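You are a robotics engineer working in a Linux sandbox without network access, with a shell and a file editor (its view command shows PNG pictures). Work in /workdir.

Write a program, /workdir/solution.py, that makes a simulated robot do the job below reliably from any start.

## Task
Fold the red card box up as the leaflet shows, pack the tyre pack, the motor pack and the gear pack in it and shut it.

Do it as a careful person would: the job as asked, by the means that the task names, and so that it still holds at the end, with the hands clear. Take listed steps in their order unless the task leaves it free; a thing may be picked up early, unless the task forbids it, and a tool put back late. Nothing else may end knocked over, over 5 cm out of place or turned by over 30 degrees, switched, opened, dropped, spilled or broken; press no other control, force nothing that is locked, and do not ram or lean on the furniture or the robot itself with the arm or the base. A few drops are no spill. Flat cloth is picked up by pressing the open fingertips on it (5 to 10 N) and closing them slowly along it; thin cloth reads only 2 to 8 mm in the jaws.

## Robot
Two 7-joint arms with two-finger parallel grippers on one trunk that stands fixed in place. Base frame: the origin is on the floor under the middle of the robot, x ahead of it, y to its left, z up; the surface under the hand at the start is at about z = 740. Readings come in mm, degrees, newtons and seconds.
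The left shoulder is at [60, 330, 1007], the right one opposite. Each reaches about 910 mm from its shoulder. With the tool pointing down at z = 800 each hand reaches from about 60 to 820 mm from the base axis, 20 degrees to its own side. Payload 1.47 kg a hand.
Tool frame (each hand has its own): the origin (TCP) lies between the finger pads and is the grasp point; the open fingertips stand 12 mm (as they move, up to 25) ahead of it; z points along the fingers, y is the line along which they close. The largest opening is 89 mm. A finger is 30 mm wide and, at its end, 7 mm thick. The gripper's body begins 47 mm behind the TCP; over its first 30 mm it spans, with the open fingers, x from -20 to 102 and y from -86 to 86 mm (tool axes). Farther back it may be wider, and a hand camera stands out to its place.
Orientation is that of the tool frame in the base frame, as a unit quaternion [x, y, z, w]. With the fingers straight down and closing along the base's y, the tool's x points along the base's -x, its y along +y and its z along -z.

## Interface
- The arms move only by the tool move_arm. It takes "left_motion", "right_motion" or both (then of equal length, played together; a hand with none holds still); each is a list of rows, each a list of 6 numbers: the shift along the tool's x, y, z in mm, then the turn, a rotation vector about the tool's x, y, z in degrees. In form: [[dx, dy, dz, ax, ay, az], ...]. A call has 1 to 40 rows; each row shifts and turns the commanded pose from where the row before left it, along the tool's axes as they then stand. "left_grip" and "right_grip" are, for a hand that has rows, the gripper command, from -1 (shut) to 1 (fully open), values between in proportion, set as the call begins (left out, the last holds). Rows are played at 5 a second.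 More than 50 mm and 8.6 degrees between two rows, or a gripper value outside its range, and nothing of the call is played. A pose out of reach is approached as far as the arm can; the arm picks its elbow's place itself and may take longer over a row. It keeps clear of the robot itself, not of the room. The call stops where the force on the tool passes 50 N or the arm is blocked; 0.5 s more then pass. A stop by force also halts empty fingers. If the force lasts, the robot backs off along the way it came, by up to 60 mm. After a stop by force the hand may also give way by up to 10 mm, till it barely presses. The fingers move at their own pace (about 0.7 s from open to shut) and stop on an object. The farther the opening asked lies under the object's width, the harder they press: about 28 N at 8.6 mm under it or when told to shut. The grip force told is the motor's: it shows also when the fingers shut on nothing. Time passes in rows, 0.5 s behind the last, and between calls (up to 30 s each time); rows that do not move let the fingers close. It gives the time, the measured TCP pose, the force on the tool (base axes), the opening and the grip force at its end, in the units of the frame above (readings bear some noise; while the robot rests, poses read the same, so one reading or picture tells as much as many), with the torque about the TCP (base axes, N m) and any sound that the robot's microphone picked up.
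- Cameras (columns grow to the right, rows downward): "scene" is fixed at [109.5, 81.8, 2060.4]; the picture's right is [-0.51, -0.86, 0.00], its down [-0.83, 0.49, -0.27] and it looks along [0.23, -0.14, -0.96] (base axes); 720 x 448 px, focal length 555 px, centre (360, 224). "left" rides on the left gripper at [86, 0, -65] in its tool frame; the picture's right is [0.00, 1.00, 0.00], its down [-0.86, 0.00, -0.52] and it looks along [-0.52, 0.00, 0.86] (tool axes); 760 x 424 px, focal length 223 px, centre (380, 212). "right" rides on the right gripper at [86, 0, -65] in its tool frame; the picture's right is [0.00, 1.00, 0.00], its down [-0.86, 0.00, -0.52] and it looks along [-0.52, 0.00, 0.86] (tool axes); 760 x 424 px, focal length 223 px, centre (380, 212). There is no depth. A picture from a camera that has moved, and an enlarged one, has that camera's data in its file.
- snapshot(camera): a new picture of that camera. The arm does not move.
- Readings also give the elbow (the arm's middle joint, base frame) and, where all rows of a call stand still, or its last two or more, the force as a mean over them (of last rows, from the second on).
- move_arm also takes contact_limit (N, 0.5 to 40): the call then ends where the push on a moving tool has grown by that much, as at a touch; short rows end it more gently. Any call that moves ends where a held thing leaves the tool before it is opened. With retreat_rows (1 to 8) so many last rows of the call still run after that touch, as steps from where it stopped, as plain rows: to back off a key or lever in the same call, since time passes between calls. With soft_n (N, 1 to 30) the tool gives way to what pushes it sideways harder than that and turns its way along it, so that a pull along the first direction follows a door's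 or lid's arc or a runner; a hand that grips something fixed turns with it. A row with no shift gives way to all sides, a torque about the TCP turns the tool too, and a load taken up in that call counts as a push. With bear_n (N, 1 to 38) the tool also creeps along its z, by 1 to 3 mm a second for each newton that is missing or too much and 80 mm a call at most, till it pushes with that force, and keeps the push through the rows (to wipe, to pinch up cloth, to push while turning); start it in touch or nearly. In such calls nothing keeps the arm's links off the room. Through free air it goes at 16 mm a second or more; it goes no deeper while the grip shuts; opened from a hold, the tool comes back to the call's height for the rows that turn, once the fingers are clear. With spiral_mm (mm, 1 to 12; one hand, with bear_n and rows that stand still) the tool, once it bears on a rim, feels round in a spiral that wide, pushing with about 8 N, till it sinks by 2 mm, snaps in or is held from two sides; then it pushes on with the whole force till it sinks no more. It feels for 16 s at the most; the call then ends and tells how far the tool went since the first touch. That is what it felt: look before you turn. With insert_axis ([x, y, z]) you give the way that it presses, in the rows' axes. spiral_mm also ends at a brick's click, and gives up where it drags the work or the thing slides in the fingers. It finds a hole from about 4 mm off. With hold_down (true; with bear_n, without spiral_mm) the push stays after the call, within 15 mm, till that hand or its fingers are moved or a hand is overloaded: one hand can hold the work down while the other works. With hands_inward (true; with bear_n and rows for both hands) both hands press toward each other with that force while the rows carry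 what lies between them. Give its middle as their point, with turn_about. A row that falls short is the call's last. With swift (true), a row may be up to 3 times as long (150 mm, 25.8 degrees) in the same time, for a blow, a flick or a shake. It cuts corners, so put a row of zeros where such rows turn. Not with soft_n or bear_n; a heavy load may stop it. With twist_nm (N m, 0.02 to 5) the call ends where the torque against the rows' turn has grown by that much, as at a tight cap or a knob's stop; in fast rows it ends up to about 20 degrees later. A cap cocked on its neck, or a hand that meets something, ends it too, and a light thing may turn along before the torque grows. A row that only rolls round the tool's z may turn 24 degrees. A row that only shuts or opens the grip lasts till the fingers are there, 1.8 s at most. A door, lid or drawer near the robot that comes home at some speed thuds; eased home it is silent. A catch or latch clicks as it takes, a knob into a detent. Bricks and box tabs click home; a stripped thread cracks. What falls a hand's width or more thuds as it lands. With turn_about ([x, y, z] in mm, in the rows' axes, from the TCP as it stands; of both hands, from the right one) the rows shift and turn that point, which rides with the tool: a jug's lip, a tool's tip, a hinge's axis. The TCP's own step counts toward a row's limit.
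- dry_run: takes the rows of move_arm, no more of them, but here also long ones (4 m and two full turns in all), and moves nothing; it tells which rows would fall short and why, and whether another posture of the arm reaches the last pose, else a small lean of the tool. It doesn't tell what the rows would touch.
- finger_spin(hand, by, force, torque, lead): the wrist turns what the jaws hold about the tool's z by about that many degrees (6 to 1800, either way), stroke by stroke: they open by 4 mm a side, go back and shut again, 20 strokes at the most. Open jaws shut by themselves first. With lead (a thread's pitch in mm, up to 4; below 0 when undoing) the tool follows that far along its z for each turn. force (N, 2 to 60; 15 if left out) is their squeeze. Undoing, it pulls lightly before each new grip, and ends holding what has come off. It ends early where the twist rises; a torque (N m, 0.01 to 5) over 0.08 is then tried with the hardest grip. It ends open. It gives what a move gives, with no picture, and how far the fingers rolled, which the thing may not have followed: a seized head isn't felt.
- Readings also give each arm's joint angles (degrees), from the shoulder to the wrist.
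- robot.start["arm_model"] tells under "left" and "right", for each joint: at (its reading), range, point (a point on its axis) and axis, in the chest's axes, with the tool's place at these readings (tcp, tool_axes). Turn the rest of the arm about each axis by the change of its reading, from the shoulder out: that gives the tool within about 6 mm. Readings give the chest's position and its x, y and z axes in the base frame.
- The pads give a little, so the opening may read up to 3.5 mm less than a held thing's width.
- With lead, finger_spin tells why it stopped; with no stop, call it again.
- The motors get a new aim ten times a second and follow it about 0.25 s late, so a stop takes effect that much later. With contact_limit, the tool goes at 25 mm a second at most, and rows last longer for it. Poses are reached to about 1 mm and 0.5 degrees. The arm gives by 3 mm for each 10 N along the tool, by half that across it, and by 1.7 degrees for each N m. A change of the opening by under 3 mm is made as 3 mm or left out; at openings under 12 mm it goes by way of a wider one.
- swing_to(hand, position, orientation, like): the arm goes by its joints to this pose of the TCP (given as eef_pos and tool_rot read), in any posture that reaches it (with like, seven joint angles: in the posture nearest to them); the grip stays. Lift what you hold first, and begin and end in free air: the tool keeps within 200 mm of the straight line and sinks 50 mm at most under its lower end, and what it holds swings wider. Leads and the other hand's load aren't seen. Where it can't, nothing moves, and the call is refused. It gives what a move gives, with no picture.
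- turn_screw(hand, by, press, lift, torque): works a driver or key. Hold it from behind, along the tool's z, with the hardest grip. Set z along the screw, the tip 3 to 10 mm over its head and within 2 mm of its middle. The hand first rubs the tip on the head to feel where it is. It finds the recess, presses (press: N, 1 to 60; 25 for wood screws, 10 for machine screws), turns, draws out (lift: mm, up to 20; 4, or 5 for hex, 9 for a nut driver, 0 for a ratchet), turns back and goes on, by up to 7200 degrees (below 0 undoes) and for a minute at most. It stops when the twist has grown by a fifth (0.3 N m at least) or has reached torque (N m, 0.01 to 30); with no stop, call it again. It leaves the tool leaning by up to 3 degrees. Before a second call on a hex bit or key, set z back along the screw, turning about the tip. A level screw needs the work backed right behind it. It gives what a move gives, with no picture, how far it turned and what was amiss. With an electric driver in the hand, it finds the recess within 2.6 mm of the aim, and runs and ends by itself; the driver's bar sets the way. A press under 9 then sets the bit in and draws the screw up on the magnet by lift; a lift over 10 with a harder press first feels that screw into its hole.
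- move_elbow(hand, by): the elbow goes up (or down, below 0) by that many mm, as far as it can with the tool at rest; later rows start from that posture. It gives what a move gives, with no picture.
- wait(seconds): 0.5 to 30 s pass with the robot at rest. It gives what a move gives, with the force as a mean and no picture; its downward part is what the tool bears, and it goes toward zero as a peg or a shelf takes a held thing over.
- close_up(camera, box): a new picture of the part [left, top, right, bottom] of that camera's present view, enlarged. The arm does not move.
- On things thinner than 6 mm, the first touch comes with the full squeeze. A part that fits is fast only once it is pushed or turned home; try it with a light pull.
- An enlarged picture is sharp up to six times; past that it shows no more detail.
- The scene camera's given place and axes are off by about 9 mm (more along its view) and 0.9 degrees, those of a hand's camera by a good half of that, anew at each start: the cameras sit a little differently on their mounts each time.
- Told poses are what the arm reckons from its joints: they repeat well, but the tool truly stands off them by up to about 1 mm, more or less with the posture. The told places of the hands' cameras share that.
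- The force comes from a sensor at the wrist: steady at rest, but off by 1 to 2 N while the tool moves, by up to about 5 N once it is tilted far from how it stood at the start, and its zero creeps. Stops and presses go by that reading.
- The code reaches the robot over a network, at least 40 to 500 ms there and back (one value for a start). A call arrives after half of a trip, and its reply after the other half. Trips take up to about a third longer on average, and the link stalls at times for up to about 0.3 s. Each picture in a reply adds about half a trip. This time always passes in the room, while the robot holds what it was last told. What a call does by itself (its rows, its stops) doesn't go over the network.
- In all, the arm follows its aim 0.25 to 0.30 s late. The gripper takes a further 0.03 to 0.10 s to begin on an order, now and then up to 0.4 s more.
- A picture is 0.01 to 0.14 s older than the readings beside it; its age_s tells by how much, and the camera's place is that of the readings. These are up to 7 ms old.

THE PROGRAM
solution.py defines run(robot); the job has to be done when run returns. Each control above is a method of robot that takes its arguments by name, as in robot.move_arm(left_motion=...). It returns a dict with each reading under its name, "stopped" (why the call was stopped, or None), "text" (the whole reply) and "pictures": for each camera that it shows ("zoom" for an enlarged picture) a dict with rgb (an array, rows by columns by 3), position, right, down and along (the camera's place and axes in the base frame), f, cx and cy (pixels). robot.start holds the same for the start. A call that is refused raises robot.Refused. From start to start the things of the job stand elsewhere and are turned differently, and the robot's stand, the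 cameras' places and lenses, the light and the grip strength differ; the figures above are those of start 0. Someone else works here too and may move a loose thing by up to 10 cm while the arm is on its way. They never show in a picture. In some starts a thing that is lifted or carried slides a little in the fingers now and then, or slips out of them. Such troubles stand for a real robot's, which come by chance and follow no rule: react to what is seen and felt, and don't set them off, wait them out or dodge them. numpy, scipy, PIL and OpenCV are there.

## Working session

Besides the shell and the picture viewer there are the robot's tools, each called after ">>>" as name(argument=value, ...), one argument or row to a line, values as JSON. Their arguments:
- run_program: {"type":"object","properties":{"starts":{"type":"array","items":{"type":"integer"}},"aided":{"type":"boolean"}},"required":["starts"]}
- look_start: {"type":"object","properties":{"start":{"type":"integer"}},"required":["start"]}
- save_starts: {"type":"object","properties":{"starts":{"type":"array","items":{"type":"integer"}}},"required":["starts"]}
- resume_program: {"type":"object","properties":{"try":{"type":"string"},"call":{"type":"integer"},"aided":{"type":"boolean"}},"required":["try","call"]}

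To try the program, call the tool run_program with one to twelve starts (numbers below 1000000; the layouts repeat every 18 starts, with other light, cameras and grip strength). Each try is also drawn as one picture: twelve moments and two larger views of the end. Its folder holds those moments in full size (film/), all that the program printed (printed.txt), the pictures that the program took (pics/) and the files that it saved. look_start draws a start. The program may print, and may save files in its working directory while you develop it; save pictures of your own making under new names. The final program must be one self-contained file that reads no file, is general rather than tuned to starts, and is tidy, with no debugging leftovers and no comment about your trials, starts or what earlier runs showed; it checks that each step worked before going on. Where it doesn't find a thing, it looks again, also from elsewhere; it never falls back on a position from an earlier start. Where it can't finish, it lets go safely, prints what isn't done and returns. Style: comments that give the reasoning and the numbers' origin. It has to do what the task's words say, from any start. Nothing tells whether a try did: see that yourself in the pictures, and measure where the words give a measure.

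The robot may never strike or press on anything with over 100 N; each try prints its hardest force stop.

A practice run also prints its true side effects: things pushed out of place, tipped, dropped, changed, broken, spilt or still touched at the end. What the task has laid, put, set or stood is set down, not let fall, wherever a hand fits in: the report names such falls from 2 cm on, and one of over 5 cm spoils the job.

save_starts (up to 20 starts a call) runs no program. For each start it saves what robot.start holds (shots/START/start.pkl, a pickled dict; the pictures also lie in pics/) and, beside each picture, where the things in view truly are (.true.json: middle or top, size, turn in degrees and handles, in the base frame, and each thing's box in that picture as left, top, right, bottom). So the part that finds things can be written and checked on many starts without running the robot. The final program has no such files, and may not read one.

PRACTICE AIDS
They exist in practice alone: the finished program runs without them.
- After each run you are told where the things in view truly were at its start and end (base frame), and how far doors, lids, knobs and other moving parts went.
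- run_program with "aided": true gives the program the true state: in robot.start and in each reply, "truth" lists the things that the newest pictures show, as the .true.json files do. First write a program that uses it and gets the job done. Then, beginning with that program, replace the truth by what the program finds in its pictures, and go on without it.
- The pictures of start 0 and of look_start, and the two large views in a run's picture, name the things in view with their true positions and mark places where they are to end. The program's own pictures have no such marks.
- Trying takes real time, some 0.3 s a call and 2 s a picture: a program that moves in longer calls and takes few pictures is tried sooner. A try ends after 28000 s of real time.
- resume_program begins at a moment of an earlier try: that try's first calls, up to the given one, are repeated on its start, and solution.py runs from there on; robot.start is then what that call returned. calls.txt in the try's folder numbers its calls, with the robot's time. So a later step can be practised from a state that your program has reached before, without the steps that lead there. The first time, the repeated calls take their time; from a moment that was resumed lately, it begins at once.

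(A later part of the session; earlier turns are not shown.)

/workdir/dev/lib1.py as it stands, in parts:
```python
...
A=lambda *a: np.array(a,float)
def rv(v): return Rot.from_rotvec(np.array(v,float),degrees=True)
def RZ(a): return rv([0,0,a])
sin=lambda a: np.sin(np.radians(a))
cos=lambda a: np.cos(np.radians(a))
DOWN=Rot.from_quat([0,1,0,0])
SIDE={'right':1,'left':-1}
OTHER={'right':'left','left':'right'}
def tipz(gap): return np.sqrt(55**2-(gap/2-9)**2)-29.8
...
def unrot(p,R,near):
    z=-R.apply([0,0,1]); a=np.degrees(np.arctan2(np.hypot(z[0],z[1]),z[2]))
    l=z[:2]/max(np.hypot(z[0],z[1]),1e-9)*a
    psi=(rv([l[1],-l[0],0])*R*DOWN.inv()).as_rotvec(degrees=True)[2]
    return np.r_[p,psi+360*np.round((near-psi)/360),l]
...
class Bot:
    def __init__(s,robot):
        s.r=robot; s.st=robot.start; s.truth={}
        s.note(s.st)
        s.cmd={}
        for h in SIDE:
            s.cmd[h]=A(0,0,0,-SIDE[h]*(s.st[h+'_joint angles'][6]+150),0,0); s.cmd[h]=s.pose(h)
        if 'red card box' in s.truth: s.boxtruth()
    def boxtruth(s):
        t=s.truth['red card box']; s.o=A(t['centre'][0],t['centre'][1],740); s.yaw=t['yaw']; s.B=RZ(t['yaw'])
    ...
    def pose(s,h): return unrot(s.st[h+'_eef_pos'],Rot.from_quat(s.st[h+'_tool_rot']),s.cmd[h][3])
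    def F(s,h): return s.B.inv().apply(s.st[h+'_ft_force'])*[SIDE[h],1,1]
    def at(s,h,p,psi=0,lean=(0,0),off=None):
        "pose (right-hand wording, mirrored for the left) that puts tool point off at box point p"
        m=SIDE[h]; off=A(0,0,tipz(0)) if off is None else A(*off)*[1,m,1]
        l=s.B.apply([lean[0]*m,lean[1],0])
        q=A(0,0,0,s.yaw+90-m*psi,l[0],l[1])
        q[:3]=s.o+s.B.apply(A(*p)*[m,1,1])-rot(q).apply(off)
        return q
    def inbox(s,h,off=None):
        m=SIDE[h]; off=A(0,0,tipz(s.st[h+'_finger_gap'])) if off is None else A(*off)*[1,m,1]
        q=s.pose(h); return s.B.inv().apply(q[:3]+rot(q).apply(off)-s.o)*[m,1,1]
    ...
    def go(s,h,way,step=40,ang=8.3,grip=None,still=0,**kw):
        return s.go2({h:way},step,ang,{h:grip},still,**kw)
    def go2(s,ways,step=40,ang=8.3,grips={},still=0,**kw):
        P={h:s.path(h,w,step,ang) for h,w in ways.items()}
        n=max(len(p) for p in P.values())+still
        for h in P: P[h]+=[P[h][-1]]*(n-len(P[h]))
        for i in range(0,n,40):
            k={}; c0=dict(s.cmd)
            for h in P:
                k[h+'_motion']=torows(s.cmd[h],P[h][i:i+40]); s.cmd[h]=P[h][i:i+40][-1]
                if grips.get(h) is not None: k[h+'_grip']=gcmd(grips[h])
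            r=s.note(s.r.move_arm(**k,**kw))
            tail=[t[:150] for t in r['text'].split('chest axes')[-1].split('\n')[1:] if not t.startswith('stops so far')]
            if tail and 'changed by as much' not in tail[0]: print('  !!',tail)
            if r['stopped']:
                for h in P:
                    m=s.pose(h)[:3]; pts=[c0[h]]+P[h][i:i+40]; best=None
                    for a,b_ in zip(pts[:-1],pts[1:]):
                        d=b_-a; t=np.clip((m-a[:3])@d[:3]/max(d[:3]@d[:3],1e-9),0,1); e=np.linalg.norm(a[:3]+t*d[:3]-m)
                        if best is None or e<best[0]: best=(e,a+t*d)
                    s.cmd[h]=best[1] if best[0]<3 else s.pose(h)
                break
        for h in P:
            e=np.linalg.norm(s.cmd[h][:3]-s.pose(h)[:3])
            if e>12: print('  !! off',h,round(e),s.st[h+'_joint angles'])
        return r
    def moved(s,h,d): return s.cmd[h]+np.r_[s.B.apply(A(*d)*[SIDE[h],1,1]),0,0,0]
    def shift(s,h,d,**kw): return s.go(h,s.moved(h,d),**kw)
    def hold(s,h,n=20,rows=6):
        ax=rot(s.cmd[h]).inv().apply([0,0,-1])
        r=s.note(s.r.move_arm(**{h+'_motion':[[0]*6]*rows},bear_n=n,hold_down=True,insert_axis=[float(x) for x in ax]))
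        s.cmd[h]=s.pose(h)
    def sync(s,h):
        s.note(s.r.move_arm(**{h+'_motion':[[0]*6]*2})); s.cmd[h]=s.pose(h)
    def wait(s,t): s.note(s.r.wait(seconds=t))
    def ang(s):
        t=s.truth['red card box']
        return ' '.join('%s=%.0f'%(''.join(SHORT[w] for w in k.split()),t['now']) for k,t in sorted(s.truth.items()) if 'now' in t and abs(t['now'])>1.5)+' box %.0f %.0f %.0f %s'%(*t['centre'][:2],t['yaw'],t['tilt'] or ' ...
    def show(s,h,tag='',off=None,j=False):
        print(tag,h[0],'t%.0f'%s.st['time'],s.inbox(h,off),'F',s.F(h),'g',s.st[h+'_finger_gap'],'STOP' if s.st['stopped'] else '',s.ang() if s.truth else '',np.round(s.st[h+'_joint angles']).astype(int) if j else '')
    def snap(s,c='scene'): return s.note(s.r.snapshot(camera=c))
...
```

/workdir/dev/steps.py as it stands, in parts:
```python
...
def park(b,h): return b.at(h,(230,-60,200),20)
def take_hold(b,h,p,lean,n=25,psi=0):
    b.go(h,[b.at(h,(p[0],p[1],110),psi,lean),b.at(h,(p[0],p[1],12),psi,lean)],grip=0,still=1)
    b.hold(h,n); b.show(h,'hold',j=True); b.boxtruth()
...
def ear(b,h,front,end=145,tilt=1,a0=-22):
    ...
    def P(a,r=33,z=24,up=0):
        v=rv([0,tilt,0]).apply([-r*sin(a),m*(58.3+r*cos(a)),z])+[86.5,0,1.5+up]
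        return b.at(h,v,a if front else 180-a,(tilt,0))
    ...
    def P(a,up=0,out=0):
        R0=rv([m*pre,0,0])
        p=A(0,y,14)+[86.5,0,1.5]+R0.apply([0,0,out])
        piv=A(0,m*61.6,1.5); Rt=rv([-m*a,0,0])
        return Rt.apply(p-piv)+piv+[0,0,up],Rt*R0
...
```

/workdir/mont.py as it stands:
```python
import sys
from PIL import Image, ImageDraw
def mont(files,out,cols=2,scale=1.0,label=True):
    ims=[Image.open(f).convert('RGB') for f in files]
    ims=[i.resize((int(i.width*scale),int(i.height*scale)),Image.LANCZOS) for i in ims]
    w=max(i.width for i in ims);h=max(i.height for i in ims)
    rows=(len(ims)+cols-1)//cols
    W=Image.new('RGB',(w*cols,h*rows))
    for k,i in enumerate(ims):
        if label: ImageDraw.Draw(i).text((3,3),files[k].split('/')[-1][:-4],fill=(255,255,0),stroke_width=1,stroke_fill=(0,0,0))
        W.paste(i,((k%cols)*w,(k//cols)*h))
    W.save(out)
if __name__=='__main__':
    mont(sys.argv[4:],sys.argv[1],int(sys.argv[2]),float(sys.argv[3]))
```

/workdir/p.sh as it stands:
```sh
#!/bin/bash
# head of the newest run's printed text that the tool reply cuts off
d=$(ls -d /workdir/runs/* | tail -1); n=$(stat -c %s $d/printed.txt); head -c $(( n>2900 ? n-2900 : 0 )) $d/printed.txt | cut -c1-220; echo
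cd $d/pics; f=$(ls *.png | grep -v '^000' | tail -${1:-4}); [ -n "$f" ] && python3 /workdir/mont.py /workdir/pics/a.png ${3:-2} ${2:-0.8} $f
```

```bash
cd /workdir; grep -n "" runs/017_start5/calls.txt | sed -n 72,94p | cut -d: -f2 | tr '\n' ';'; python3 - <<'EOF'
s=open('dev/lib1.py').read()
s=s.replace("""                    s.cmd[h]=best[1] if best[0]<3 else s.pose(h)
                break""","""                    s.cmd[h]=best[1] if best[0]<3 else s.pose(h)
                if 'left the tool' in r['stopped']:
                    for h in P: s.cmd[h]=s.pose(h)
                    k=i+int(r['text'].split('stopped in row ')[1].split()[0])-1
                    return s.go2({h:P[h][k:] for h in P},step*2,ang,grips,0,**kw)
                break""")
s=s.replace("if tail and 'changed by as much' not in tail[0]: print('  !!',tail)","if tail and 'changed by as much' not in tail[0] and 'left the tool' not in tail[0]: print('  !!',tail)\n            for k_ in r:\n                if 'sound' in k_ or 'heard' in k_: print('  SOUND',k_,r[k_])")
open('dev/lib1.py','w').write(s)
EOF
cat > dev/e6.py <<'EOF'
def run(robot):
    b=Bot(robot); h='right'
    def Fi(y,z,g,l): return b.at(h,(0,y,z),90,(0,-l),(0,-g/2,tipz(g)))
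    E=lambda: (0,b.st[h+'_finger_gap']/2,tipz(b.st[h+'_finger_gap']))
    for g,l,z in ((27,14,10),(27,0,5)):
        b.go(h,Fi(-63,z,g,l),step=6,ang=3,grip=g,still=2); b.show(h,'pinch',E())
    b.go(h,Fi(-63,5,20,0),grip=0,still=5); b.show(h,'squeeze',E()); print(b.st['text'].split('chest axes')[-1][60:], b.st[h+'_gripper_force'])
    for l in (5,10,0,-5,5,10,0):
        b.go(h,Fi(-63,5,b.st[h+'_finger_gap'],l),ang=2,still=2); b.show(h,'rock',E()); print(b.st['text'].split('chest axes')[-1][70:])
    b.snap(h)
    b.go(h,b.cmd[h],grip=40,still=3); b.show(h,'open',E())
    b.shift(h,(0,0,80)); b.show(h,'free'); b.snap(h)
EOF
cat dev/lib1.py dev/steps.py dev/e6.py > solution.py
```

```text
72 234.6 s move_arm;73 245.6 s wait;74 247.9 s move_arm;75 249.7 s move_arm;76 251.9 s move_arm;77 253.9 s move_arm;78 255.8 s move_arm;79 257.6 s move_arm;80 259.4 s move_arm;81 261.2 s move_arm;82 261.8 s snapshot;83 263.9 s move_arm;84 265.9 s move_arm;85 267.9 s move_arm;86 270.3 s move_arm;87 272.5 s move_arm;88 274.4 s move_arm;89 276.2 s move_arm;90 278.0 s move_arm;91 280.5 s move_arm;92 282.1 s move_arm;93 282.6 s snapshot;94 283.3 s snapshot;
```

>>> resume_program(
  try="017_start5",
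  call=86,
  aided=true,
)

```text
start 5: the program ran to its end; ended at 298 s after 14 calls; force stops 0; side effects: post box is still touched; picture: runs/018_start5/film.png
truly, at the start (base frame, mm): red card box middle [422.0, 102.0, 741.0], turned -90.0 degrees; tyre pack middle [435.0, -186.0, 751.0], turned -72.0 degrees; red card box inside top [424.0, 102.0, 743.0], turned -90.0 degrees; motor pack middle [506.0, 319.0, 752.0], turned 82.0 degrees; gear pack middle [587.0, 300.0, 750.0], turned -127.0 degrees; red card box right side middle [421.0, -5.0, 741.0], turned to 0.0 degrees (shut 90.0, open 0.0); red card box right back ear middle [503.0, -5.0, 741.0], turned to 0.0 degrees (shut 90.0, open 0.0); red card box right front ear middle [337.0, -4.0, 741.0], turned to -0.0 degrees (shut 90.0, open 0.0); red card box right lid wing middle [583.0, 4.0, 741.0], turned to 0.0 degrees (shut 90.0, open 0.0); red card box back wall middle [504.0, 102.0, 741.0], turned to -0.0 degrees (shut 90.0, open 0.0); red card box front wall middle [340.0, 103.0, 741.0], turned to -0.0 degrees (shut 90.0, open 0.0); red card box lid middle [581.0, 101.0, 741.0], turned to -0.0 degrees (shut 90.0, open 0.0); scrap tray middle [520.0, 450.0, 751.0], turned -93.0 degrees; red card box wall top middle [316.0, 103.0, 741.0], turned to -0.0 degrees (shut 90.0, open 0.0); red thumb nut middle [540.0, 587.0, 791.0], turned -90.0 degrees; red card box inner wall middle [292.0, 103.0, 741.0], turned to -0.0 degrees (shut 90.0, open 0.0)
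truly, at the end (base frame, mm): red card box middle [435.0, 98.0, 741.0], turned -89.0 degrees; tyre pack middle [435.0, -186.0, 751.0], turned -72.0 degrees; red card box inside top [436.0, 98.0, 743.0], turned -89.0 degrees; motor pack middle [506.0, 319.0, 752.0], turned 82.0 degrees; gear pack middle [587.0, 300.0, 750.0], turned -127.0 degrees; red card box left side middle [433.0, 185.0, 762.0], turned to 90.0 degrees (shut 90.0, open 0.0); red card box wall top middle [376.0, 97.0, 783.0], turned to 80.3 degrees (shut 90.0, open 0.0); red card box back wall middle [517.0, 100.0, 742.0], turned to 0.4 degrees (shut 90.0, open 0.0); red card box left back ear middle [513.0, 195.0, 762.0], turned to -22.7 degrees (shut 90.0, open 0.0); red card box inner wall middle [380.0, 97.0, 763.0], turned to 98.6 degrees (shut 90.0, open 0.0); red card box front wall middle [373.0, 97.0, 762.0], turned to 89.4 degrees (shut 90.0, open 0.0); red card box left front ear middle [375.0, 158.0, 762.0], turned to 89.5 degrees (shut 90.0, open 0.0); red card box right front ear middle [377.0, 37.0, 762.0], turned to 89.5 degrees (shut 90.0, open 0.0); red card box right side middle [436.0, 12.0, 762.0], turned to 89.8 degrees (shut 90.0, open 0.0); red card box lid middle [594.0, 101.0, 742.0], turned to -0.0 degrees (shut 90.0, open 0.0); red card box right back ear middle [517.0, 7.0, 762.0], turned to -15.1 degrees (shut 90.0, open 0.0)
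truly, parts that move: red card box right side turns from 90 (shut) to 0 (open) degrees: 0 at the start, 0 to 147.6 on the way, 89.8 at the end; red card box right back ear turns from 90 (shut) to 0 (open) degrees: 0 at the start, -32.9 to 0.1 on the way, -15.1 at the end; red card box right front ear turns from 90 (shut) to 0 (open) degrees: -0 at the start, -32.9 to 144.7 on the way, 89.5 at the end; red card box right lid wing turns from 90 (shut) to 0 (open) degrees: 0 at the start, 0 to 0 on the way, -0 at the end; red card box back wall turns from 90 (shut) to 0 (open) degrees: -0 at the start, -0.5 to 0.9 on the way, 0.4 at the end; red card box front wall turns from 90 (shut) to 0 (open) degrees: -0 at the start, -0 to 90.7 on the way, 89.4 at the end; red card box lid turns from 90 (shut) to 0 (open) degrees: -0 at the start, -0.1 to 0.1 on the way, -0 at the end; red card box wall top turns from 90 (shut) to 0 (open) degrees: -0 at the start, -0 to 97.8 on the way, 80.3 at the end
pinch r t272 [ -0.9 -36.3  18.3] F [-0.8  2.1  4.6] g 28.0  fW=88 inW=44 LbE=-23 LfE=89 LS=90 RbE=-15 RfE=89 RS=90 Wtop=98 box 434 99 -89  
pinch r t275 [ -0.3 -36.9   4.4] F [-1.2  1.4 -0.1] g 27.2  fW=88 inW=57 LbE=-23 LfE=90 LS=90 RbE=-15 RfE=90 RS=90 Wtop=97 box 434 99 -89  
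squeeze r t277 [ -0.4 -53.6   5.1] F [ 0.9 -5.7  3.5] g 9.2  fW=90 inW=109 LbE=-23 LfE=90 LS=90 RbE=-15 RfE=90 RS=90 Wtop=72 box 435 99 -89  
, 1.0]] 20.1
rock r t279 [ -0.1 -51.6   5.3] F [-3.8  6.   2.3] g 11.2  fW=90 inW=107 LbE=-23 LfE=90 LS=90 RbE=-15 RfE=90 RS=90 Wtop=71 box 435 99 -89  

rock r t281 [ -0.2 -49.1   5.7] F [-2.6  5.9 -0.2] g 13.6  fW=90 inW=107 LbE=-23 LfE=90 LS=90 RbE=-15 RfE=90 RS=90 Wtop=71 box 435 99 -89  

  !! ['heard: click, click']
  SOUND heard click, click
rock r t284 [ -0.1 -53.6   4.2] F [ 1.5 -2.   0.3] g 9.2  fW=90 inW=100 LbE=-23 LfE=90 LS=90 RbE=-15 RfE=90 RS=90 Wtop=80 box 435 99 -89  
ard: click, click
rock r t286 [ -0.2 -53.3   4.8] F [ 2.7 -2.4  1.1] g 10.4  fW=91 inW=100 LbE=-23 LfE=90 LS=90 RbE=-15 RfE=90 RS=90 Wtop=81 box 435 99 -89 1 

rock r t288 [ -0.2 -51.8   4.5] F [-0.5  4.9 -0.3] g 11.2  fW=89 inW=100 LbE=-23 LfE=90 LS=90 RbE=-15 RfE=90 RS=90 Wtop=79 box 435 99 -89  

rock r t290 [ -0.1 -49.1   5. ] F [-2.7  7.8 -0.2] g 14.0  fW=89 inW=100 LbE=-23 LfE=90 LS=90 RbE=-15 RfE=90 RS=90 Wtop=79 box 435 98 -89  

rock r t292 [ -0.1 -53.8   4.1] F [ 1.2 -2.4 -0.1] g 9.2  fW=90 inW=100 LbE=-23 LfE=90 LS=90 RbE=-15 RfE=90 RS=90 Wtop=80 box 435 98 -89  

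open r t295 [ -0.5 -37.1   5.2] F [ 0.2  0.4 -0.1] g 40.4  fW=89 inW=99 LbE=-23 LfE=90 LS=90 RbE=-15 RfE=90 RS=90 Wtop=80 box 435 98 -89  
free r t297 [  0.  -57.1  85.5] F [-0.5 -0.4 -0.5] g 40.4  fW=89 inW=99 LbE=-23 LfE=90 LS=90 RbE=-15 RfE=90 RS=90 Wtop=80 box 435 98 -89
```

```bash
cd /workdir; python3 - <<'EOF'
s=open('dev/lib1.py').read()
s=s.replace("\n            for k_ in r:\n                if 'sound' in k_ or 'heard' in k_: print('  SOUND',k_,r[k_])","")
s=s.replace("""for k,t in sorted(s.truth.items()) if 'now' in t and abs(t['now'])>1.5)""","""for k,t in sorted(s.truth.items()) if 'now' in t and abs(t['now']-s.last.get(k,0))>1.5 and not s.last.update({k:t['now']}))""")
s=s.replace("s.truth={}\n","s.truth={}; s.last={}\n")
open('dev/lib1.py','w').write(s)
EOF
cat >> dev/steps.py <<'EOF'
def wallgrip(b,h,a,up=0,out=0,dy=0,pre=-35,y=10,z=20):
    "hand pose for a grip on the side wall, box tipped by a about the back crease"
    R0=rv([-pre,0,0]); p=A(86.5,y,z)+R0.apply([0,0,out]); piv=A(0,61.6,1.5); Rt=rv([-a,0,0])
    p=Rt.apply(p-piv)+piv+[0,dy,up]; R=Rt*R0; M=np.diag([SIDE[h],1,1.])
    Rw=b.B*Rot.from_matrix(M@R.as_matrix()@M)*b.B.inv()*RZ(b.yaw+90)*DOWN
    return unrot(b.o+b.B.apply(M@p)-Rw.apply([0,0,tipz(0)]),Rw,b.yaw+90)
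def onto_lid(b,h,dy=0):
    Q=lambda *a,**k: wallgrip(b,h,*a,**k)
    b.go(h,[Q(0,out=90),Q(0)],grip=30,still=1); b.show(h,'straddle',j=True)
    b.go(h,Q(0),grip=0,still=2); b.show(h,'grip')
    b.go(h,[Q(a,up=1,dy=dy*a/40) for a in range(5,41,5)],step=15,still=1); b.show(h,'tip',j=True)
    for e in (70,80,88):
        b.go(h,Q(e,up=1,dy=dy),ang=6,still=1); b.show(h,'tip',j=True)
    b.wait(10); b.snap(OTHER[h])
    b.go(h,[Q(a,up=1,dy=dy) for a in range(80,47,-8)],still=1); b.show(h,'back')
    b.go(h,Q(48,dy=dy),grip=25,still=2); b.show(h,'open')
    b.go(h,Q(48,out=70,dy=dy)); b.show(h,'free',j=True)
    b.o=b.o+b.B.apply([0,dy,0])
EOF
cat > dev/e6.py <<'EOF'
def run(robot):
    b=Bot(robot)
    b.sync('left'); b.shift('left',(0,0,110)); b.sync('left')
    b.go('right',b.at('right',(200,40,160),200))
    take_hold(b,'left',(30,-15),(15,-25),psi=0)
    ear(b,'right',False); b.go('right',park(b,'right'))
    b.sync('left'); b.shift('left',(0,0,110)); b.sync('left')
    b.go('left',b.at('left',(200,40,160),200))
    take_hold(b,'right',(30,-15),(15,-25),psi=0)
    ear(b,'left',False); b.go('left',park(b,'left'))
    b.sync('right'); b.shift('right',(0,0,110)); b.sync('right'); b.boxtruth()
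    onto_lid(b,'right',-80)
    b.go('right',park(b,'right'))
    b.snap('right'); b.snap('left')
EOF
cat dev/lib1.py dev/steps.py dev/e6.py > solution.py
```

```text
(no output)
```

>>> resume_program(
  try="018_start5",
  call=100,
  aided=true,
)

```text
start 5: the program ran to its end; ended at 428 s after 45 calls; force stops 0; side effects: none; picture: runs/019_start5/film.png
truly, at the start (base frame, mm): red card box middle [422.0, 102.0, 741.0], turned -90.0 degrees; tyre pack middle [435.0, -186.0, 751.0], turned -72.0 degrees; red card box inside top [424.0, 102.0, 743.0], turned -90.0 degrees; motor pack middle [506.0, 319.0, 752.0], turned 82.0 degrees; gear pack middle [587.0, 300.0, 750.0], turned -127.0 degrees; red card box right side middle [421.0, -5.0, 741.0], turned to 0.0 degrees (shut 90.0, open 0.0); red card box right back ear middle [503.0, -5.0, 741.0], turned to 0.0 degrees (shut 90.0, open 0.0); red card box right front ear middle [337.0, -4.0, 741.0], turned to -0.0 degrees (shut 90.0, open 0.0); red card box right lid wing middle [583.0, 4.0, 741.0], turned to 0.0 degrees (shut 90.0, open 0.0); red card box back wall middle [504.0, 102.0, 741.0], turned to -0.0 degrees (shut 90.0, open 0.0); red card box front wall middle [340.0, 103.0, 741.0], turned to -0.0 degrees (shut 90.0, open 0.0); red card box lid middle [581.0, 101.0, 741.0], turned to -0.0 degrees (shut 90.0, open 0.0); scrap tray middle [520.0, 450.0, 751.0], turned -93.0 degrees; red card box wall top middle [316.0, 103.0, 741.0], turned to -0.0 degrees (shut 90.0, open 0.0); red thumb nut middle [540.0, 587.0, 791.0], turned -90.0 degrees; red card box inner wall middle [292.0, 103.0, 741.0], turned to -0.0 degrees (shut 90.0, open 0.0)
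truly, at the end (base frame, mm): red card box middle [375.0, 98.0, 783.0], turned -89.0 degrees; tyre pack middle [435.0, -186.0, 751.0], turned -72.0 degrees; motor pack middle [506.0, 319.0, 752.0], turned 82.0 degrees; gear pack middle [587.0, 300.0, 750.0], turned -127.0 degrees; red card box left side middle [388.0, 185.0, 799.0], turned to 89.7 degrees (shut 90.0, open 0.0); red card box right side middle [390.0, 12.0, 799.0], turned to 90.0 degrees (shut 90.0, open 0.0); red card box wall top middle [360.0, 98.0, 854.0], turned to 80.4 degrees (shut 90.0, open 0.0); red card box front wall middle [344.0, 98.0, 841.0], turned to 89.4 degrees (shut 90.0, open 0.0); red card box inner wall middle [350.0, 98.0, 837.0], turned to 98.5 degrees (shut 90.0, open 0.0); red card box left back ear middle [432.0, 162.0, 758.0], turned to 85.8 degrees (shut 90.0, open 0.0); scrap tray middle [520.0, 450.0, 751.0], turned -93.0 degrees; red card box left lid wing middle [519.0, 197.0, 742.0], turned to 0.2 degrees (shut 90.0, open 0.0); red card box right back ear middle [433.0, 36.0, 758.0], turned to 85.8 degrees (shut 90.0, open 0.0); red card box back wall middle [441.0, 99.0, 741.0], turned to 43.0 degrees (shut 90.0, open 0.0); red card box right lid wing middle [521.0, 3.0, 742.0], turned to 0.2 degrees (shut 90.0, open 0.0); red card box lid middle [518.0, 100.0, 742.0], turned to 0.3 degrees (shut 90.0, open 0.0)
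truly, parts that move: red card box right side turns from 90 (shut) to 0 (open) degrees: 0 at the start, 0 to 90 on the way, 90 at the end; red card box right back ear turns from 90 (shut) to 0 (open) degrees: 0 at the start, -22 to 144.4 on the way, 85.8 at the end; red card box right front ear turns from 90 (shut) to 0 (open) degrees: -0 at the start, -0 to 90 on the way, 89.5 at the end; red card box right lid wing turns from 90 (shut) to 0 (open) degrees: 0 at the start, 0 to 0.2 on the way, 0.2 at the end; red card box back wall turns from 90 (shut) to 0 (open) degrees: -0 at the start, -0 to 85.1 on the way, 43 at the end; red card box front wall turns from 90 (shut) to 0 (open) degrees: -0 at the start, -0 to 90.6 on the way, 89.4 at the end; red card box lid turns from 90 (shut) to 0 (open) degrees: -0 at the start, -0.1 to 5 on the way, 0.3 at the end; red card box wall top turns from 90 (shut) to 0 (open) degrees: -0 at the start, -0 to 97.8 on the way, 80.4 at the end
hold l t315 [ 29.7 -14.5   8.7] F [ 5.6 -3.3 22.4] g 0.0  fW=89 inW=99 LbE=-23 LfE=90 LS=90 RbE=-15 RfE=90 RS=90 Wtop=80 box 435 99 -89  [ -58   36   73  150 -119   24  -61]
grip r t320 [99.8 87.9 25. ] F [-1.6  0.8 -0.3] g 2.8  RbE=-22 box 435 98 -89  [  3  39  37 103 -29  48  75]
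ear r t325 [68.  31.  25.8] F [ 0.3 -1.   0. ] g 2.8  RbE=144 box 436 98 -89  [-14  53  66 107 -57  60 -69]
free r t342 [54.6 61.3 85. ] F [ 0.3  0.7 -0.9] g 24.8  RbE=85 box 436 97 -89  [ -7  44  60  98 -42  63 -19]
hold r t361 [ 29.2 -14.6   8.9] F [ 8.9 -3.1 25.4] g 0.0   box 436 98 -89  [ -15   47   64  129 -104   40  -58]
grip l t365 [99.4 89.2 25.3] F [ 1.4  0.9 -0.1] g 2.8   box 436 99 -89  [-121  -25  136  125   29   40   18]
ear l t371 [68.5 31.6 25.4] F [3.2 2.  0.1] g 3.2  LbE=145 box 436 99 -89  [-128  -13  151  136   13   33 -132]
free l t387 [53.6 60.6 85.4] F [ 0.3 -0.3 -0.7] g 24.8  LbE=85 box 436 100 -89  [-116  -12  137  126   13   45  -72]
  !! off right 13 [-27.9, 36.2, 80.8, 131.0, -83.0, 39.9, -72.0]
straddle r t397 [86.7 10.3 18.9] F [ 0.4 -0.1  0.9] g 30.0   box 436 99 -89  [-10  38  62 131 -99  53 -59]
grip r t399 [86.4 10.1 19.4] F [ 0.5 -0.3  1.1] g 2.8   box 436 99 -89  
tip r t402 [ 85.4 -45.6  51.2] F [0.5 1.2 1.8] g 2.8  bW=35 Lid=5 box 371 99 -89 40 [ -23   50   76  119  -52   63 -101]
tip r t404 [ 86.1 -19.   58.3] F [-0.2  0.3  0.9] g 2.8  bW=66 LbE=88 RbE=88 box 397 98 -89 70 [ -10   67   69   84  -32   90 -120]
tip r t406 [86.3 -8.4 57.4] F [0.  1.  0.1] g 2.8  bW=76 box 409 98 -89 80 [  -3   73   66   67  -28  102 -124]
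tip r t407 [86.4 -0.7 55. ] F [-1.7  2.2  0.3] g 2.8  bW=85 Lid=3 box 418 99 -89 88 [   5   80   64   48  -25  113 -128]
back r t421 [ 86.3 -38.1  52.7] F [ 0.2  0.3 -1.3] g 2.8  bW=47 LbE=86 Lid=1 RbE=86 box 379 98 -89 48 
open r t422 [ 86.9 -38.4  51.5] F [ 0.1  0.4 -1.3] g 24.8  bW=43 box 375 98 -89 43 
free r t424 [ 86.  -23.1 119.9] F [-0.2  0.2 -1.4] g 24.8   box 375 98 -89 43 [ -22   50   80  104  -40   77 -110]
```

```bash
cd /workdir; ./p.sh 4 1.0 2; d=$(ls -d runs/* | tail -1); python3 mont.py pics/a.png 2 1.0 $(ls $d/pics/*.png | tail -3) $(ls $d/film/* | tail -1)
```

```text
(no output)
```

View /workdir/pics/a.png

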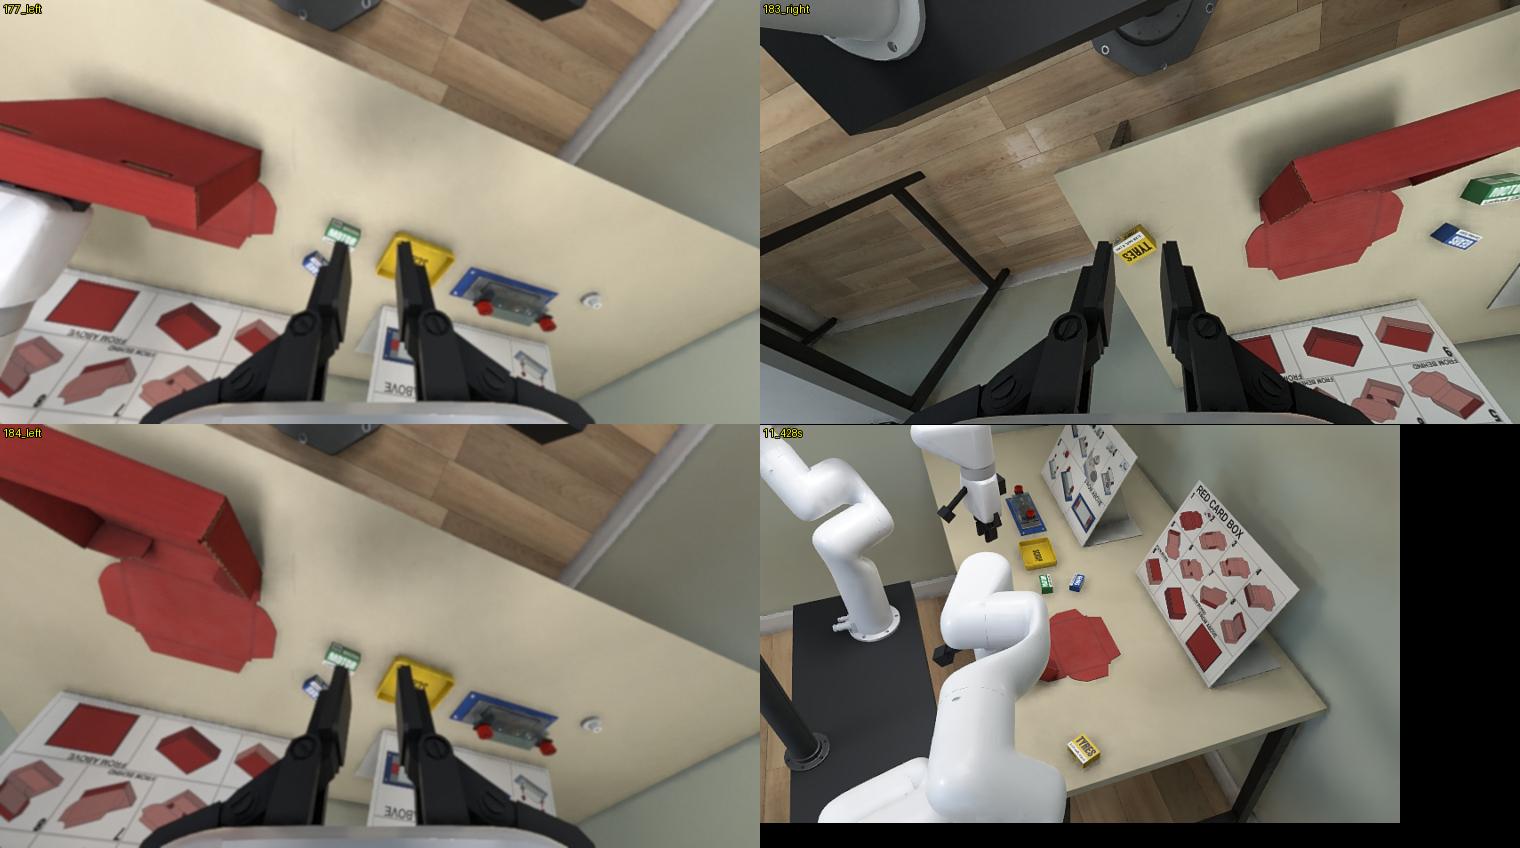

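```bash
cd /workdir; cat >> dev/steps.py <<'EOF'
def lidtruth(b):
    t=b.truth['lid']; b.yaw=b.truth['red card box']['yaw']; b.B=RZ(b.yaw); b.o=A(*t['centre'][:2],740)-b.B.apply([0,159,0])
def fold(b,h,hinge,u,L,end,psi,sg,pre=8,r2=None):
    hinge=A(*hinge,0); u=A(*u,0); Z=A(0,0,1)
    G=70; E=(0,-sg*G/2,tipz(G)); C=(0,sg*5,tipz(0)); r2=r2 or L-7
    at=lambda x,z,l,o=E: b.at(h,hinge+x*u+z*Z,psi,l*u[:2],o)
    b.go(h,[at(L+6,90,4),at(L+6,5,4)],grip=G,still=1)
    b.shift(h,(0,0,-15),step=2,contact_limit=2); b.show(h,'table',E,j=True)
    z0=b.inbox(h,E)[2]-.6
    for k in range(4):
        b.go(h,[at(L+6,z0,4),at(L-pre,z0,4)],step=5,still=1); b.show(h,'pre',E)
        b.go(h,[at((L-pre)*cos(a),z0+(L-pre*.5)*sin(a),4) for a in range(7,50,7)],step=8); b.show(h,'arc',E)
        if b.F(h)@u>3: break
        b.go(h,[at(L+8,30,4),at(L+6,5,4)],step=12)
    P=lambda a,r: at(r*cos(a)+2*sin(a),1.5+r*sin(a)-2*cos(a),35)
    b.go(h,[at(L+9,30,20),at(L+11,4,35),at(L-8,4,35)],step=12); b.show(h,'under',E)
    b.go(h,[P(a,L-9) for a in range(20,111,10)]+[P(80,L-9),at(L+8,45,25),at(L+38,55,20)],step=12); b.show(h,'up',E)
    S=lambda a,r=r2: at(r*cos(a)+1.5*sin(a),1.5+r*sin(a)-1.5*cos(a),15,C)
    b.go(h,b.cmd[h],grip=0,still=1)
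    b.go(h,[S(40,L+7),S(50,L)]+[S(a) for a in list(range(60,end-9,10))+[end-5,end]],step=10,still=1); b.show(h,'over',C,j=True)
    b.wait(10); b.show(h,'held',C)
    b.go(h,[S(a,r2+2) for a in range(end-20,69,-20)]+[at(30,90,10,C)]); b.show(h,'free',C)
def lid_hold(b,h,p,lean,n=25,psi=0):
    b.go(h,[b.at(h,(p[0],p[1],130),psi,lean),b.at(h,(p[0],p[1],12),psi,lean)],grip=0,still=1)
    b.hold(h,n); b.show(h,'hold',j=True); lidtruth(b)
def lift_off(b,h):
    b.sync(h); b.shift(h,(0,0,130)); b.sync(h)
def onto_floor(b,h,a0,dy):
    Q=lambda *a,**k: wallgrip(b,h,*a,**k)
    b.go(h,[Q(a0,out=90),Q(a0)],grip=30,still=1); b.show(h,'straddle',j=True)
    b.go(h,Q(a0),grip=0,still=2); b.show(h,'grip')
    b.go(h,[Q(a0*(1-t),up=1*(t<1),dy=dy*t) for t in np.linspace(0,1,9)[1:]],step=15,still=1); b.show(h,'down',j=True)
    b.go(h,b.cmd[h],grip=25,still=2); b.go(h,Q(0,out=90,dy=dy)); b.show(h,'free'); b.boxtruth()
EOF
cat > dev/e6.py <<'EOF'
def run(robot):
    b=Bot(robot); b.snap('right'); lidtruth(b)
    lid_hold(b,'left',(30,160),(25,0)); fold(b,'right',(82.3,171),(1,0),33,165,0,1)
    lift_off(b,'left'); b.go('left',b.at('left',(200,160,150)))
    lid_hold(b,'right',(25,160),(22,0)); fold(b,'left',(82.3,171),(1,0),33,165,0,1)
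    b.go('left',b.at('left',(60,260,150),90))
    fold(b,'left',(25,215.6),(0,1),32.5,172,90,-1)
    b.go('left',[b.at('left',(60,260,180),90),park(b,'left')])
    lift_off(b,'right'); lidtruth(b); b.snap('left')
    onto_floor(b,'right',b.truth['red card box']['tilt'],60)
    b.go('right',park(b,'right'))
    b.snap('right'); b.snap('left')
EOF
cat dev/lib1.py dev/steps.py dev/e6.py > solution.py
```

```text
(no output)
```

>>> resume_program(
  try="019_start5",
  call=145,
  aided=true,
)

```text
start 5: the program crashed; ended at 428 s after 1 calls; force stops 0; side effects: none; picture: runs/020_start5/film.png
truly, at the start (base frame, mm): red card box middle [422.0, 102.0, 741.0], turned -90.0 degrees; tyre pack middle [435.0, -186.0, 751.0], turned -72.0 degrees; red card box inside top [424.0, 102.0, 743.0], turned -90.0 degrees; motor pack middle [506.0, 319.0, 752.0], turned 82.0 degrees; gear pack middle [587.0, 300.0, 750.0], turned -127.0 degrees; red card box right side middle [421.0, -5.0, 741.0], turned to 0.0 degrees (shut 90.0, open 0.0); red card box right back ear middle [503.0, -5.0, 741.0], turned to 0.0 degrees (shut 90.0, open 0.0); red card box right front ear middle [337.0, -4.0, 741.0], turned to -0.0 degrees (shut 90.0, open 0.0); red card box right lid wing middle [583.0, 4.0, 741.0], turned to 0.0 degrees (shut 90.0, open 0.0); red card box back wall middle [504.0, 102.0, 741.0], turned to -0.0 degrees (shut 90.0, open 0.0); red card box front wall middle [340.0, 103.0, 741.0], turned to -0.0 degrees (shut 90.0, open 0.0); red card box lid middle [581.0, 101.0, 741.0], turned to -0.0 degrees (shut 90.0, open 0.0); scrap tray middle [520.0, 450.0, 751.0], turned -93.0 degrees; red card box wall top middle [316.0, 103.0,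 741.0], turned to -0.0 degrees (shut 90.0, open 0.0); red thumb nut middle [540.0, 587.0, 791.0], turned -90.0 degrees; red card box inner wall middle [292.0, 103.0, 741.0], turned to -0.0 degrees (shut 90.0, open 0.0)
truly, at the end (base frame, mm): red card box middle [372.0, 98.0, 741.0], turned -89.0 degrees; tyre pack middle [435.0, -186.0, 751.0], turned -72.0 degrees; red card box inside top [374.0, 98.0, 743.0], turned -89.0 degrees; motor pack middle [506.0, 319.0, 752.0], turned 82.0 degrees; gear pack middle [587.0, 300.0, 750.0], turned -127.0 degrees; red card box left side middle [371.0, 185.0, 762.0], turned to 89.7 degrees (shut 90.0, open 0.0); red card box left lid wing middle [514.0, 198.0, 799.0], turned to 0.2 degrees (shut 90.0, open 0.0); red card box right side middle [373.0, 12.0, 762.0], turned to 90.4 degrees (shut 90.0, open 0.0); red card box left back ear middle [431.0, 163.0, 762.0], turned to 85.8 degrees (shut 90.0, open 0.0); red card box left front ear middle [313.0, 158.0, 762.0], turned to 89.5 degrees (shut 90.0, open 0.0); scrap tray middle [520.0, 450.0, 751.0], turned -93.0 degrees; red card box wall top middle [313.0, 98.0, 783.0], turned to 80.4 degrees (shut 90.0, open 0.0); red card box right back ear middle [433.0, 36.0, 762.0], turned to 85.6 degrees (shut 90.0, open 0.0); red card box right lid wing middle [517.0, 4.0, 799.0], turned to 0.0 degrees (shut 90.0, open 0.0); red card box inner wall middle [317.0, 98.0, 763.0], turned to 98.5 degrees (shut 90.0, open 0.0); red card box front wall middle [310.0, 97.0, 762.0], turned to 89.4 degrees (shut 90.0, open 0.0)
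truly, parts that move: red card box right side turns from 90 (shut) to 0 (open) degrees: 0 at the start, 0 to 90.4 on the way, 90.4 at the end; red card box right back ear turns from 90 (shut) to 0 (open) degrees: 0 at the start, -22 to 144.4 on the way, 85.6 at the end; red card box right front ear turns from 90 (shut) to 0 (open) degrees: -0 at the start, -0 to -0 on the way, -0 at the end; red card box right lid wing turns from 90 (shut) to 0 (open) degrees: 0 at the start, 0 to 0.1 on the way, 0 at the end; red card box back wall turns from 90 (shut) to 0 (open) degrees: -0 at the start, -0 to 72.2 on the way, 35.2 at the end; red card box front wall turns from 90 (shut) to 0 (open) degrees: -0 at the start, -0 to 89.4 on the way, 89.4 at the end; red card box lid turns from 90 (shut) to 0 (open) degrees: -0 at the start, -0.1 to 0.6 on the way, 0 at the end; red card box wall top turns from 90 (shut) to 0 (open) degrees: -0 at the start, -0 to 80.4 on the way, 80.4 at the end
Traceback (most recent call last):
  File "solution.py", line 270, in run
    b=Bot(robot); b.snap('right'); lidtruth(b)
                                   ~~~~~~~~^^^
  File "solution.py", line 237, in lidtruth
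    t=b.truth['lid']; b.yaw=b.truth['red card box']['yaw']; b.B=RZ(b.yaw); b.o=A(*t['centre'][:2],740)-b.B.apply([0,159,0])
      ~~~~~~~^^^^^^^
KeyError: 'lid'
```

```bash
cd /workdir; ./p.sh 4 1.0 2; d=$(ls -d runs/* | tail -1); python3 mont.py pics/a.png 2 1.0 $(ls $d/pics/*.png | tail -3) $(ls $d/film/* | tail -1)
```

```text
(no output)
```

View /workdir/pics/a.png

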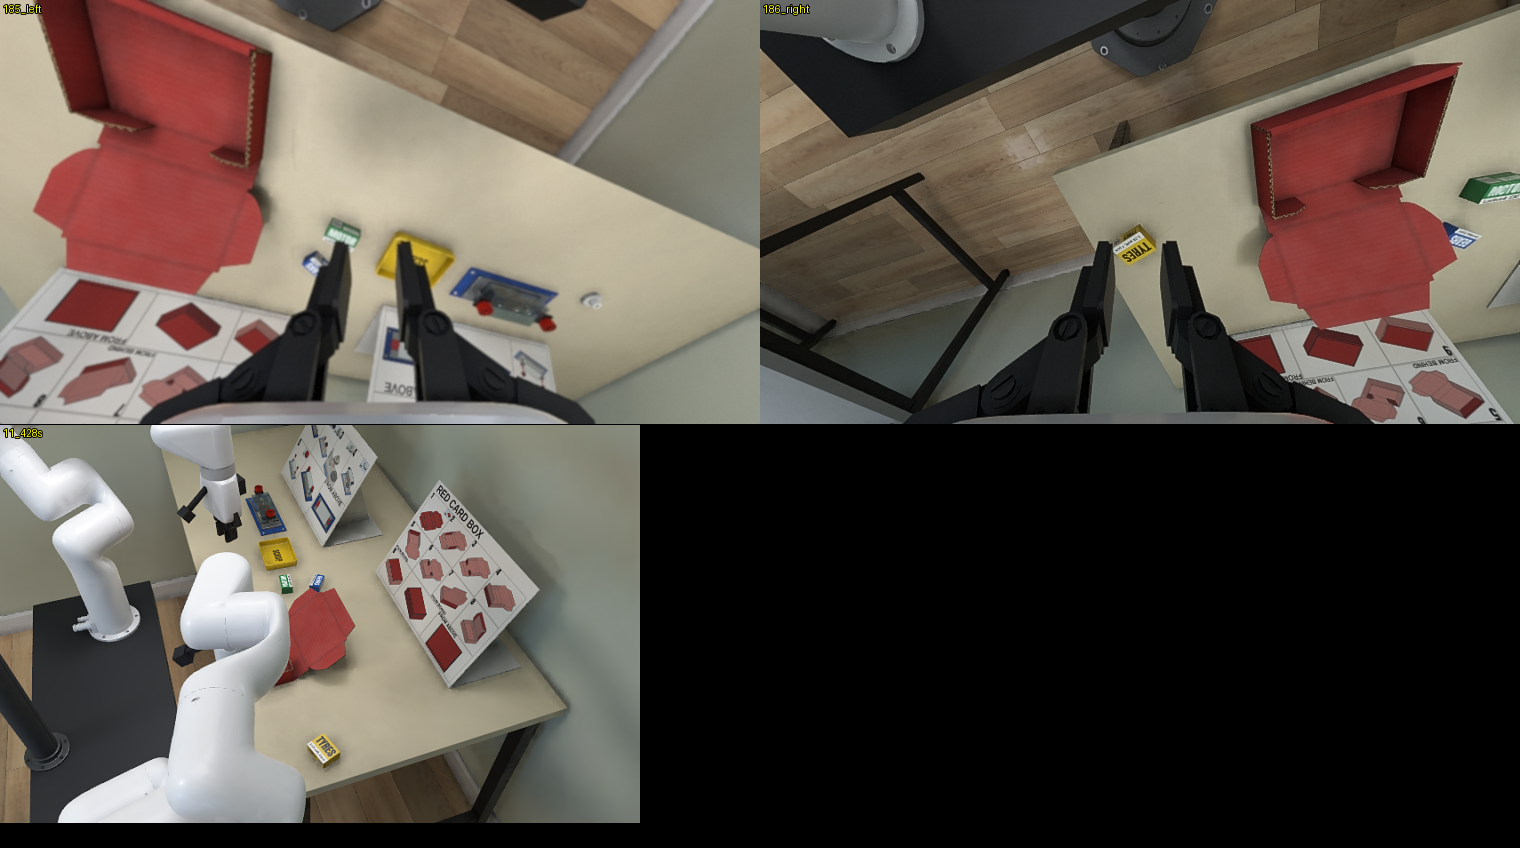

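```bash
cd /workdir; python3 - <<'EOF'
s=open('dev/steps.py').read()
i=s.index("def lidtruth"); j=s.index("def fold")
s=s[:i]+'''def lidtruth(b):
    t=b.truth['red card box']; b.yaw=t['yaw']; b.B=RZ(b.yaw); b.o=A(*t['centre'][:2],740)+b.B.apply([0,61.6*(cos(t['tilt'])-1),0])
'''+s[j:]
s=s.replace("""    b.go(h,[b.at(h,(p[0],p[1],130),psi,lean),b.at(h,(p[0],p[1],12),psi,lean)],grip=0,still=1)
    b.hold(h,n); b.show(h,'hold',j=True); lidtruth(b)""","""    r=p[1]-61.6
    b.go(h,b.at(h,(p[0],61.6+r*cos(60),160),psi,lean),grip=0)
    b.go(h,[b.at(h,(p[0],61.6+r*cos(a),12+r*sin(a)),psi,lean) for a in range(60,-1,-10)],still=1)
    b.hold(h,n); b.show(h,'hold',j=True); lidtruth(b)""")
open('dev/steps.py','w').write(s)
s=open('dev/e6.py').read()
s=s.replace("lift_off(b,'left'); b.go('left',b.at('left',(200,160,150)))","lift_off(b,'left'); b.go('left',b.at('left',(200,160,150))); lidtruth(b)")
s=s.replace("    onto_floor(","    if b.truth['red card box']['tilt']>5: onto_floor(")
open('dev/e6.py','w').write(s)
EOF
cat dev/lib1.py dev/steps.py dev/e6.py > solution.py
```

```text
(no output)
```

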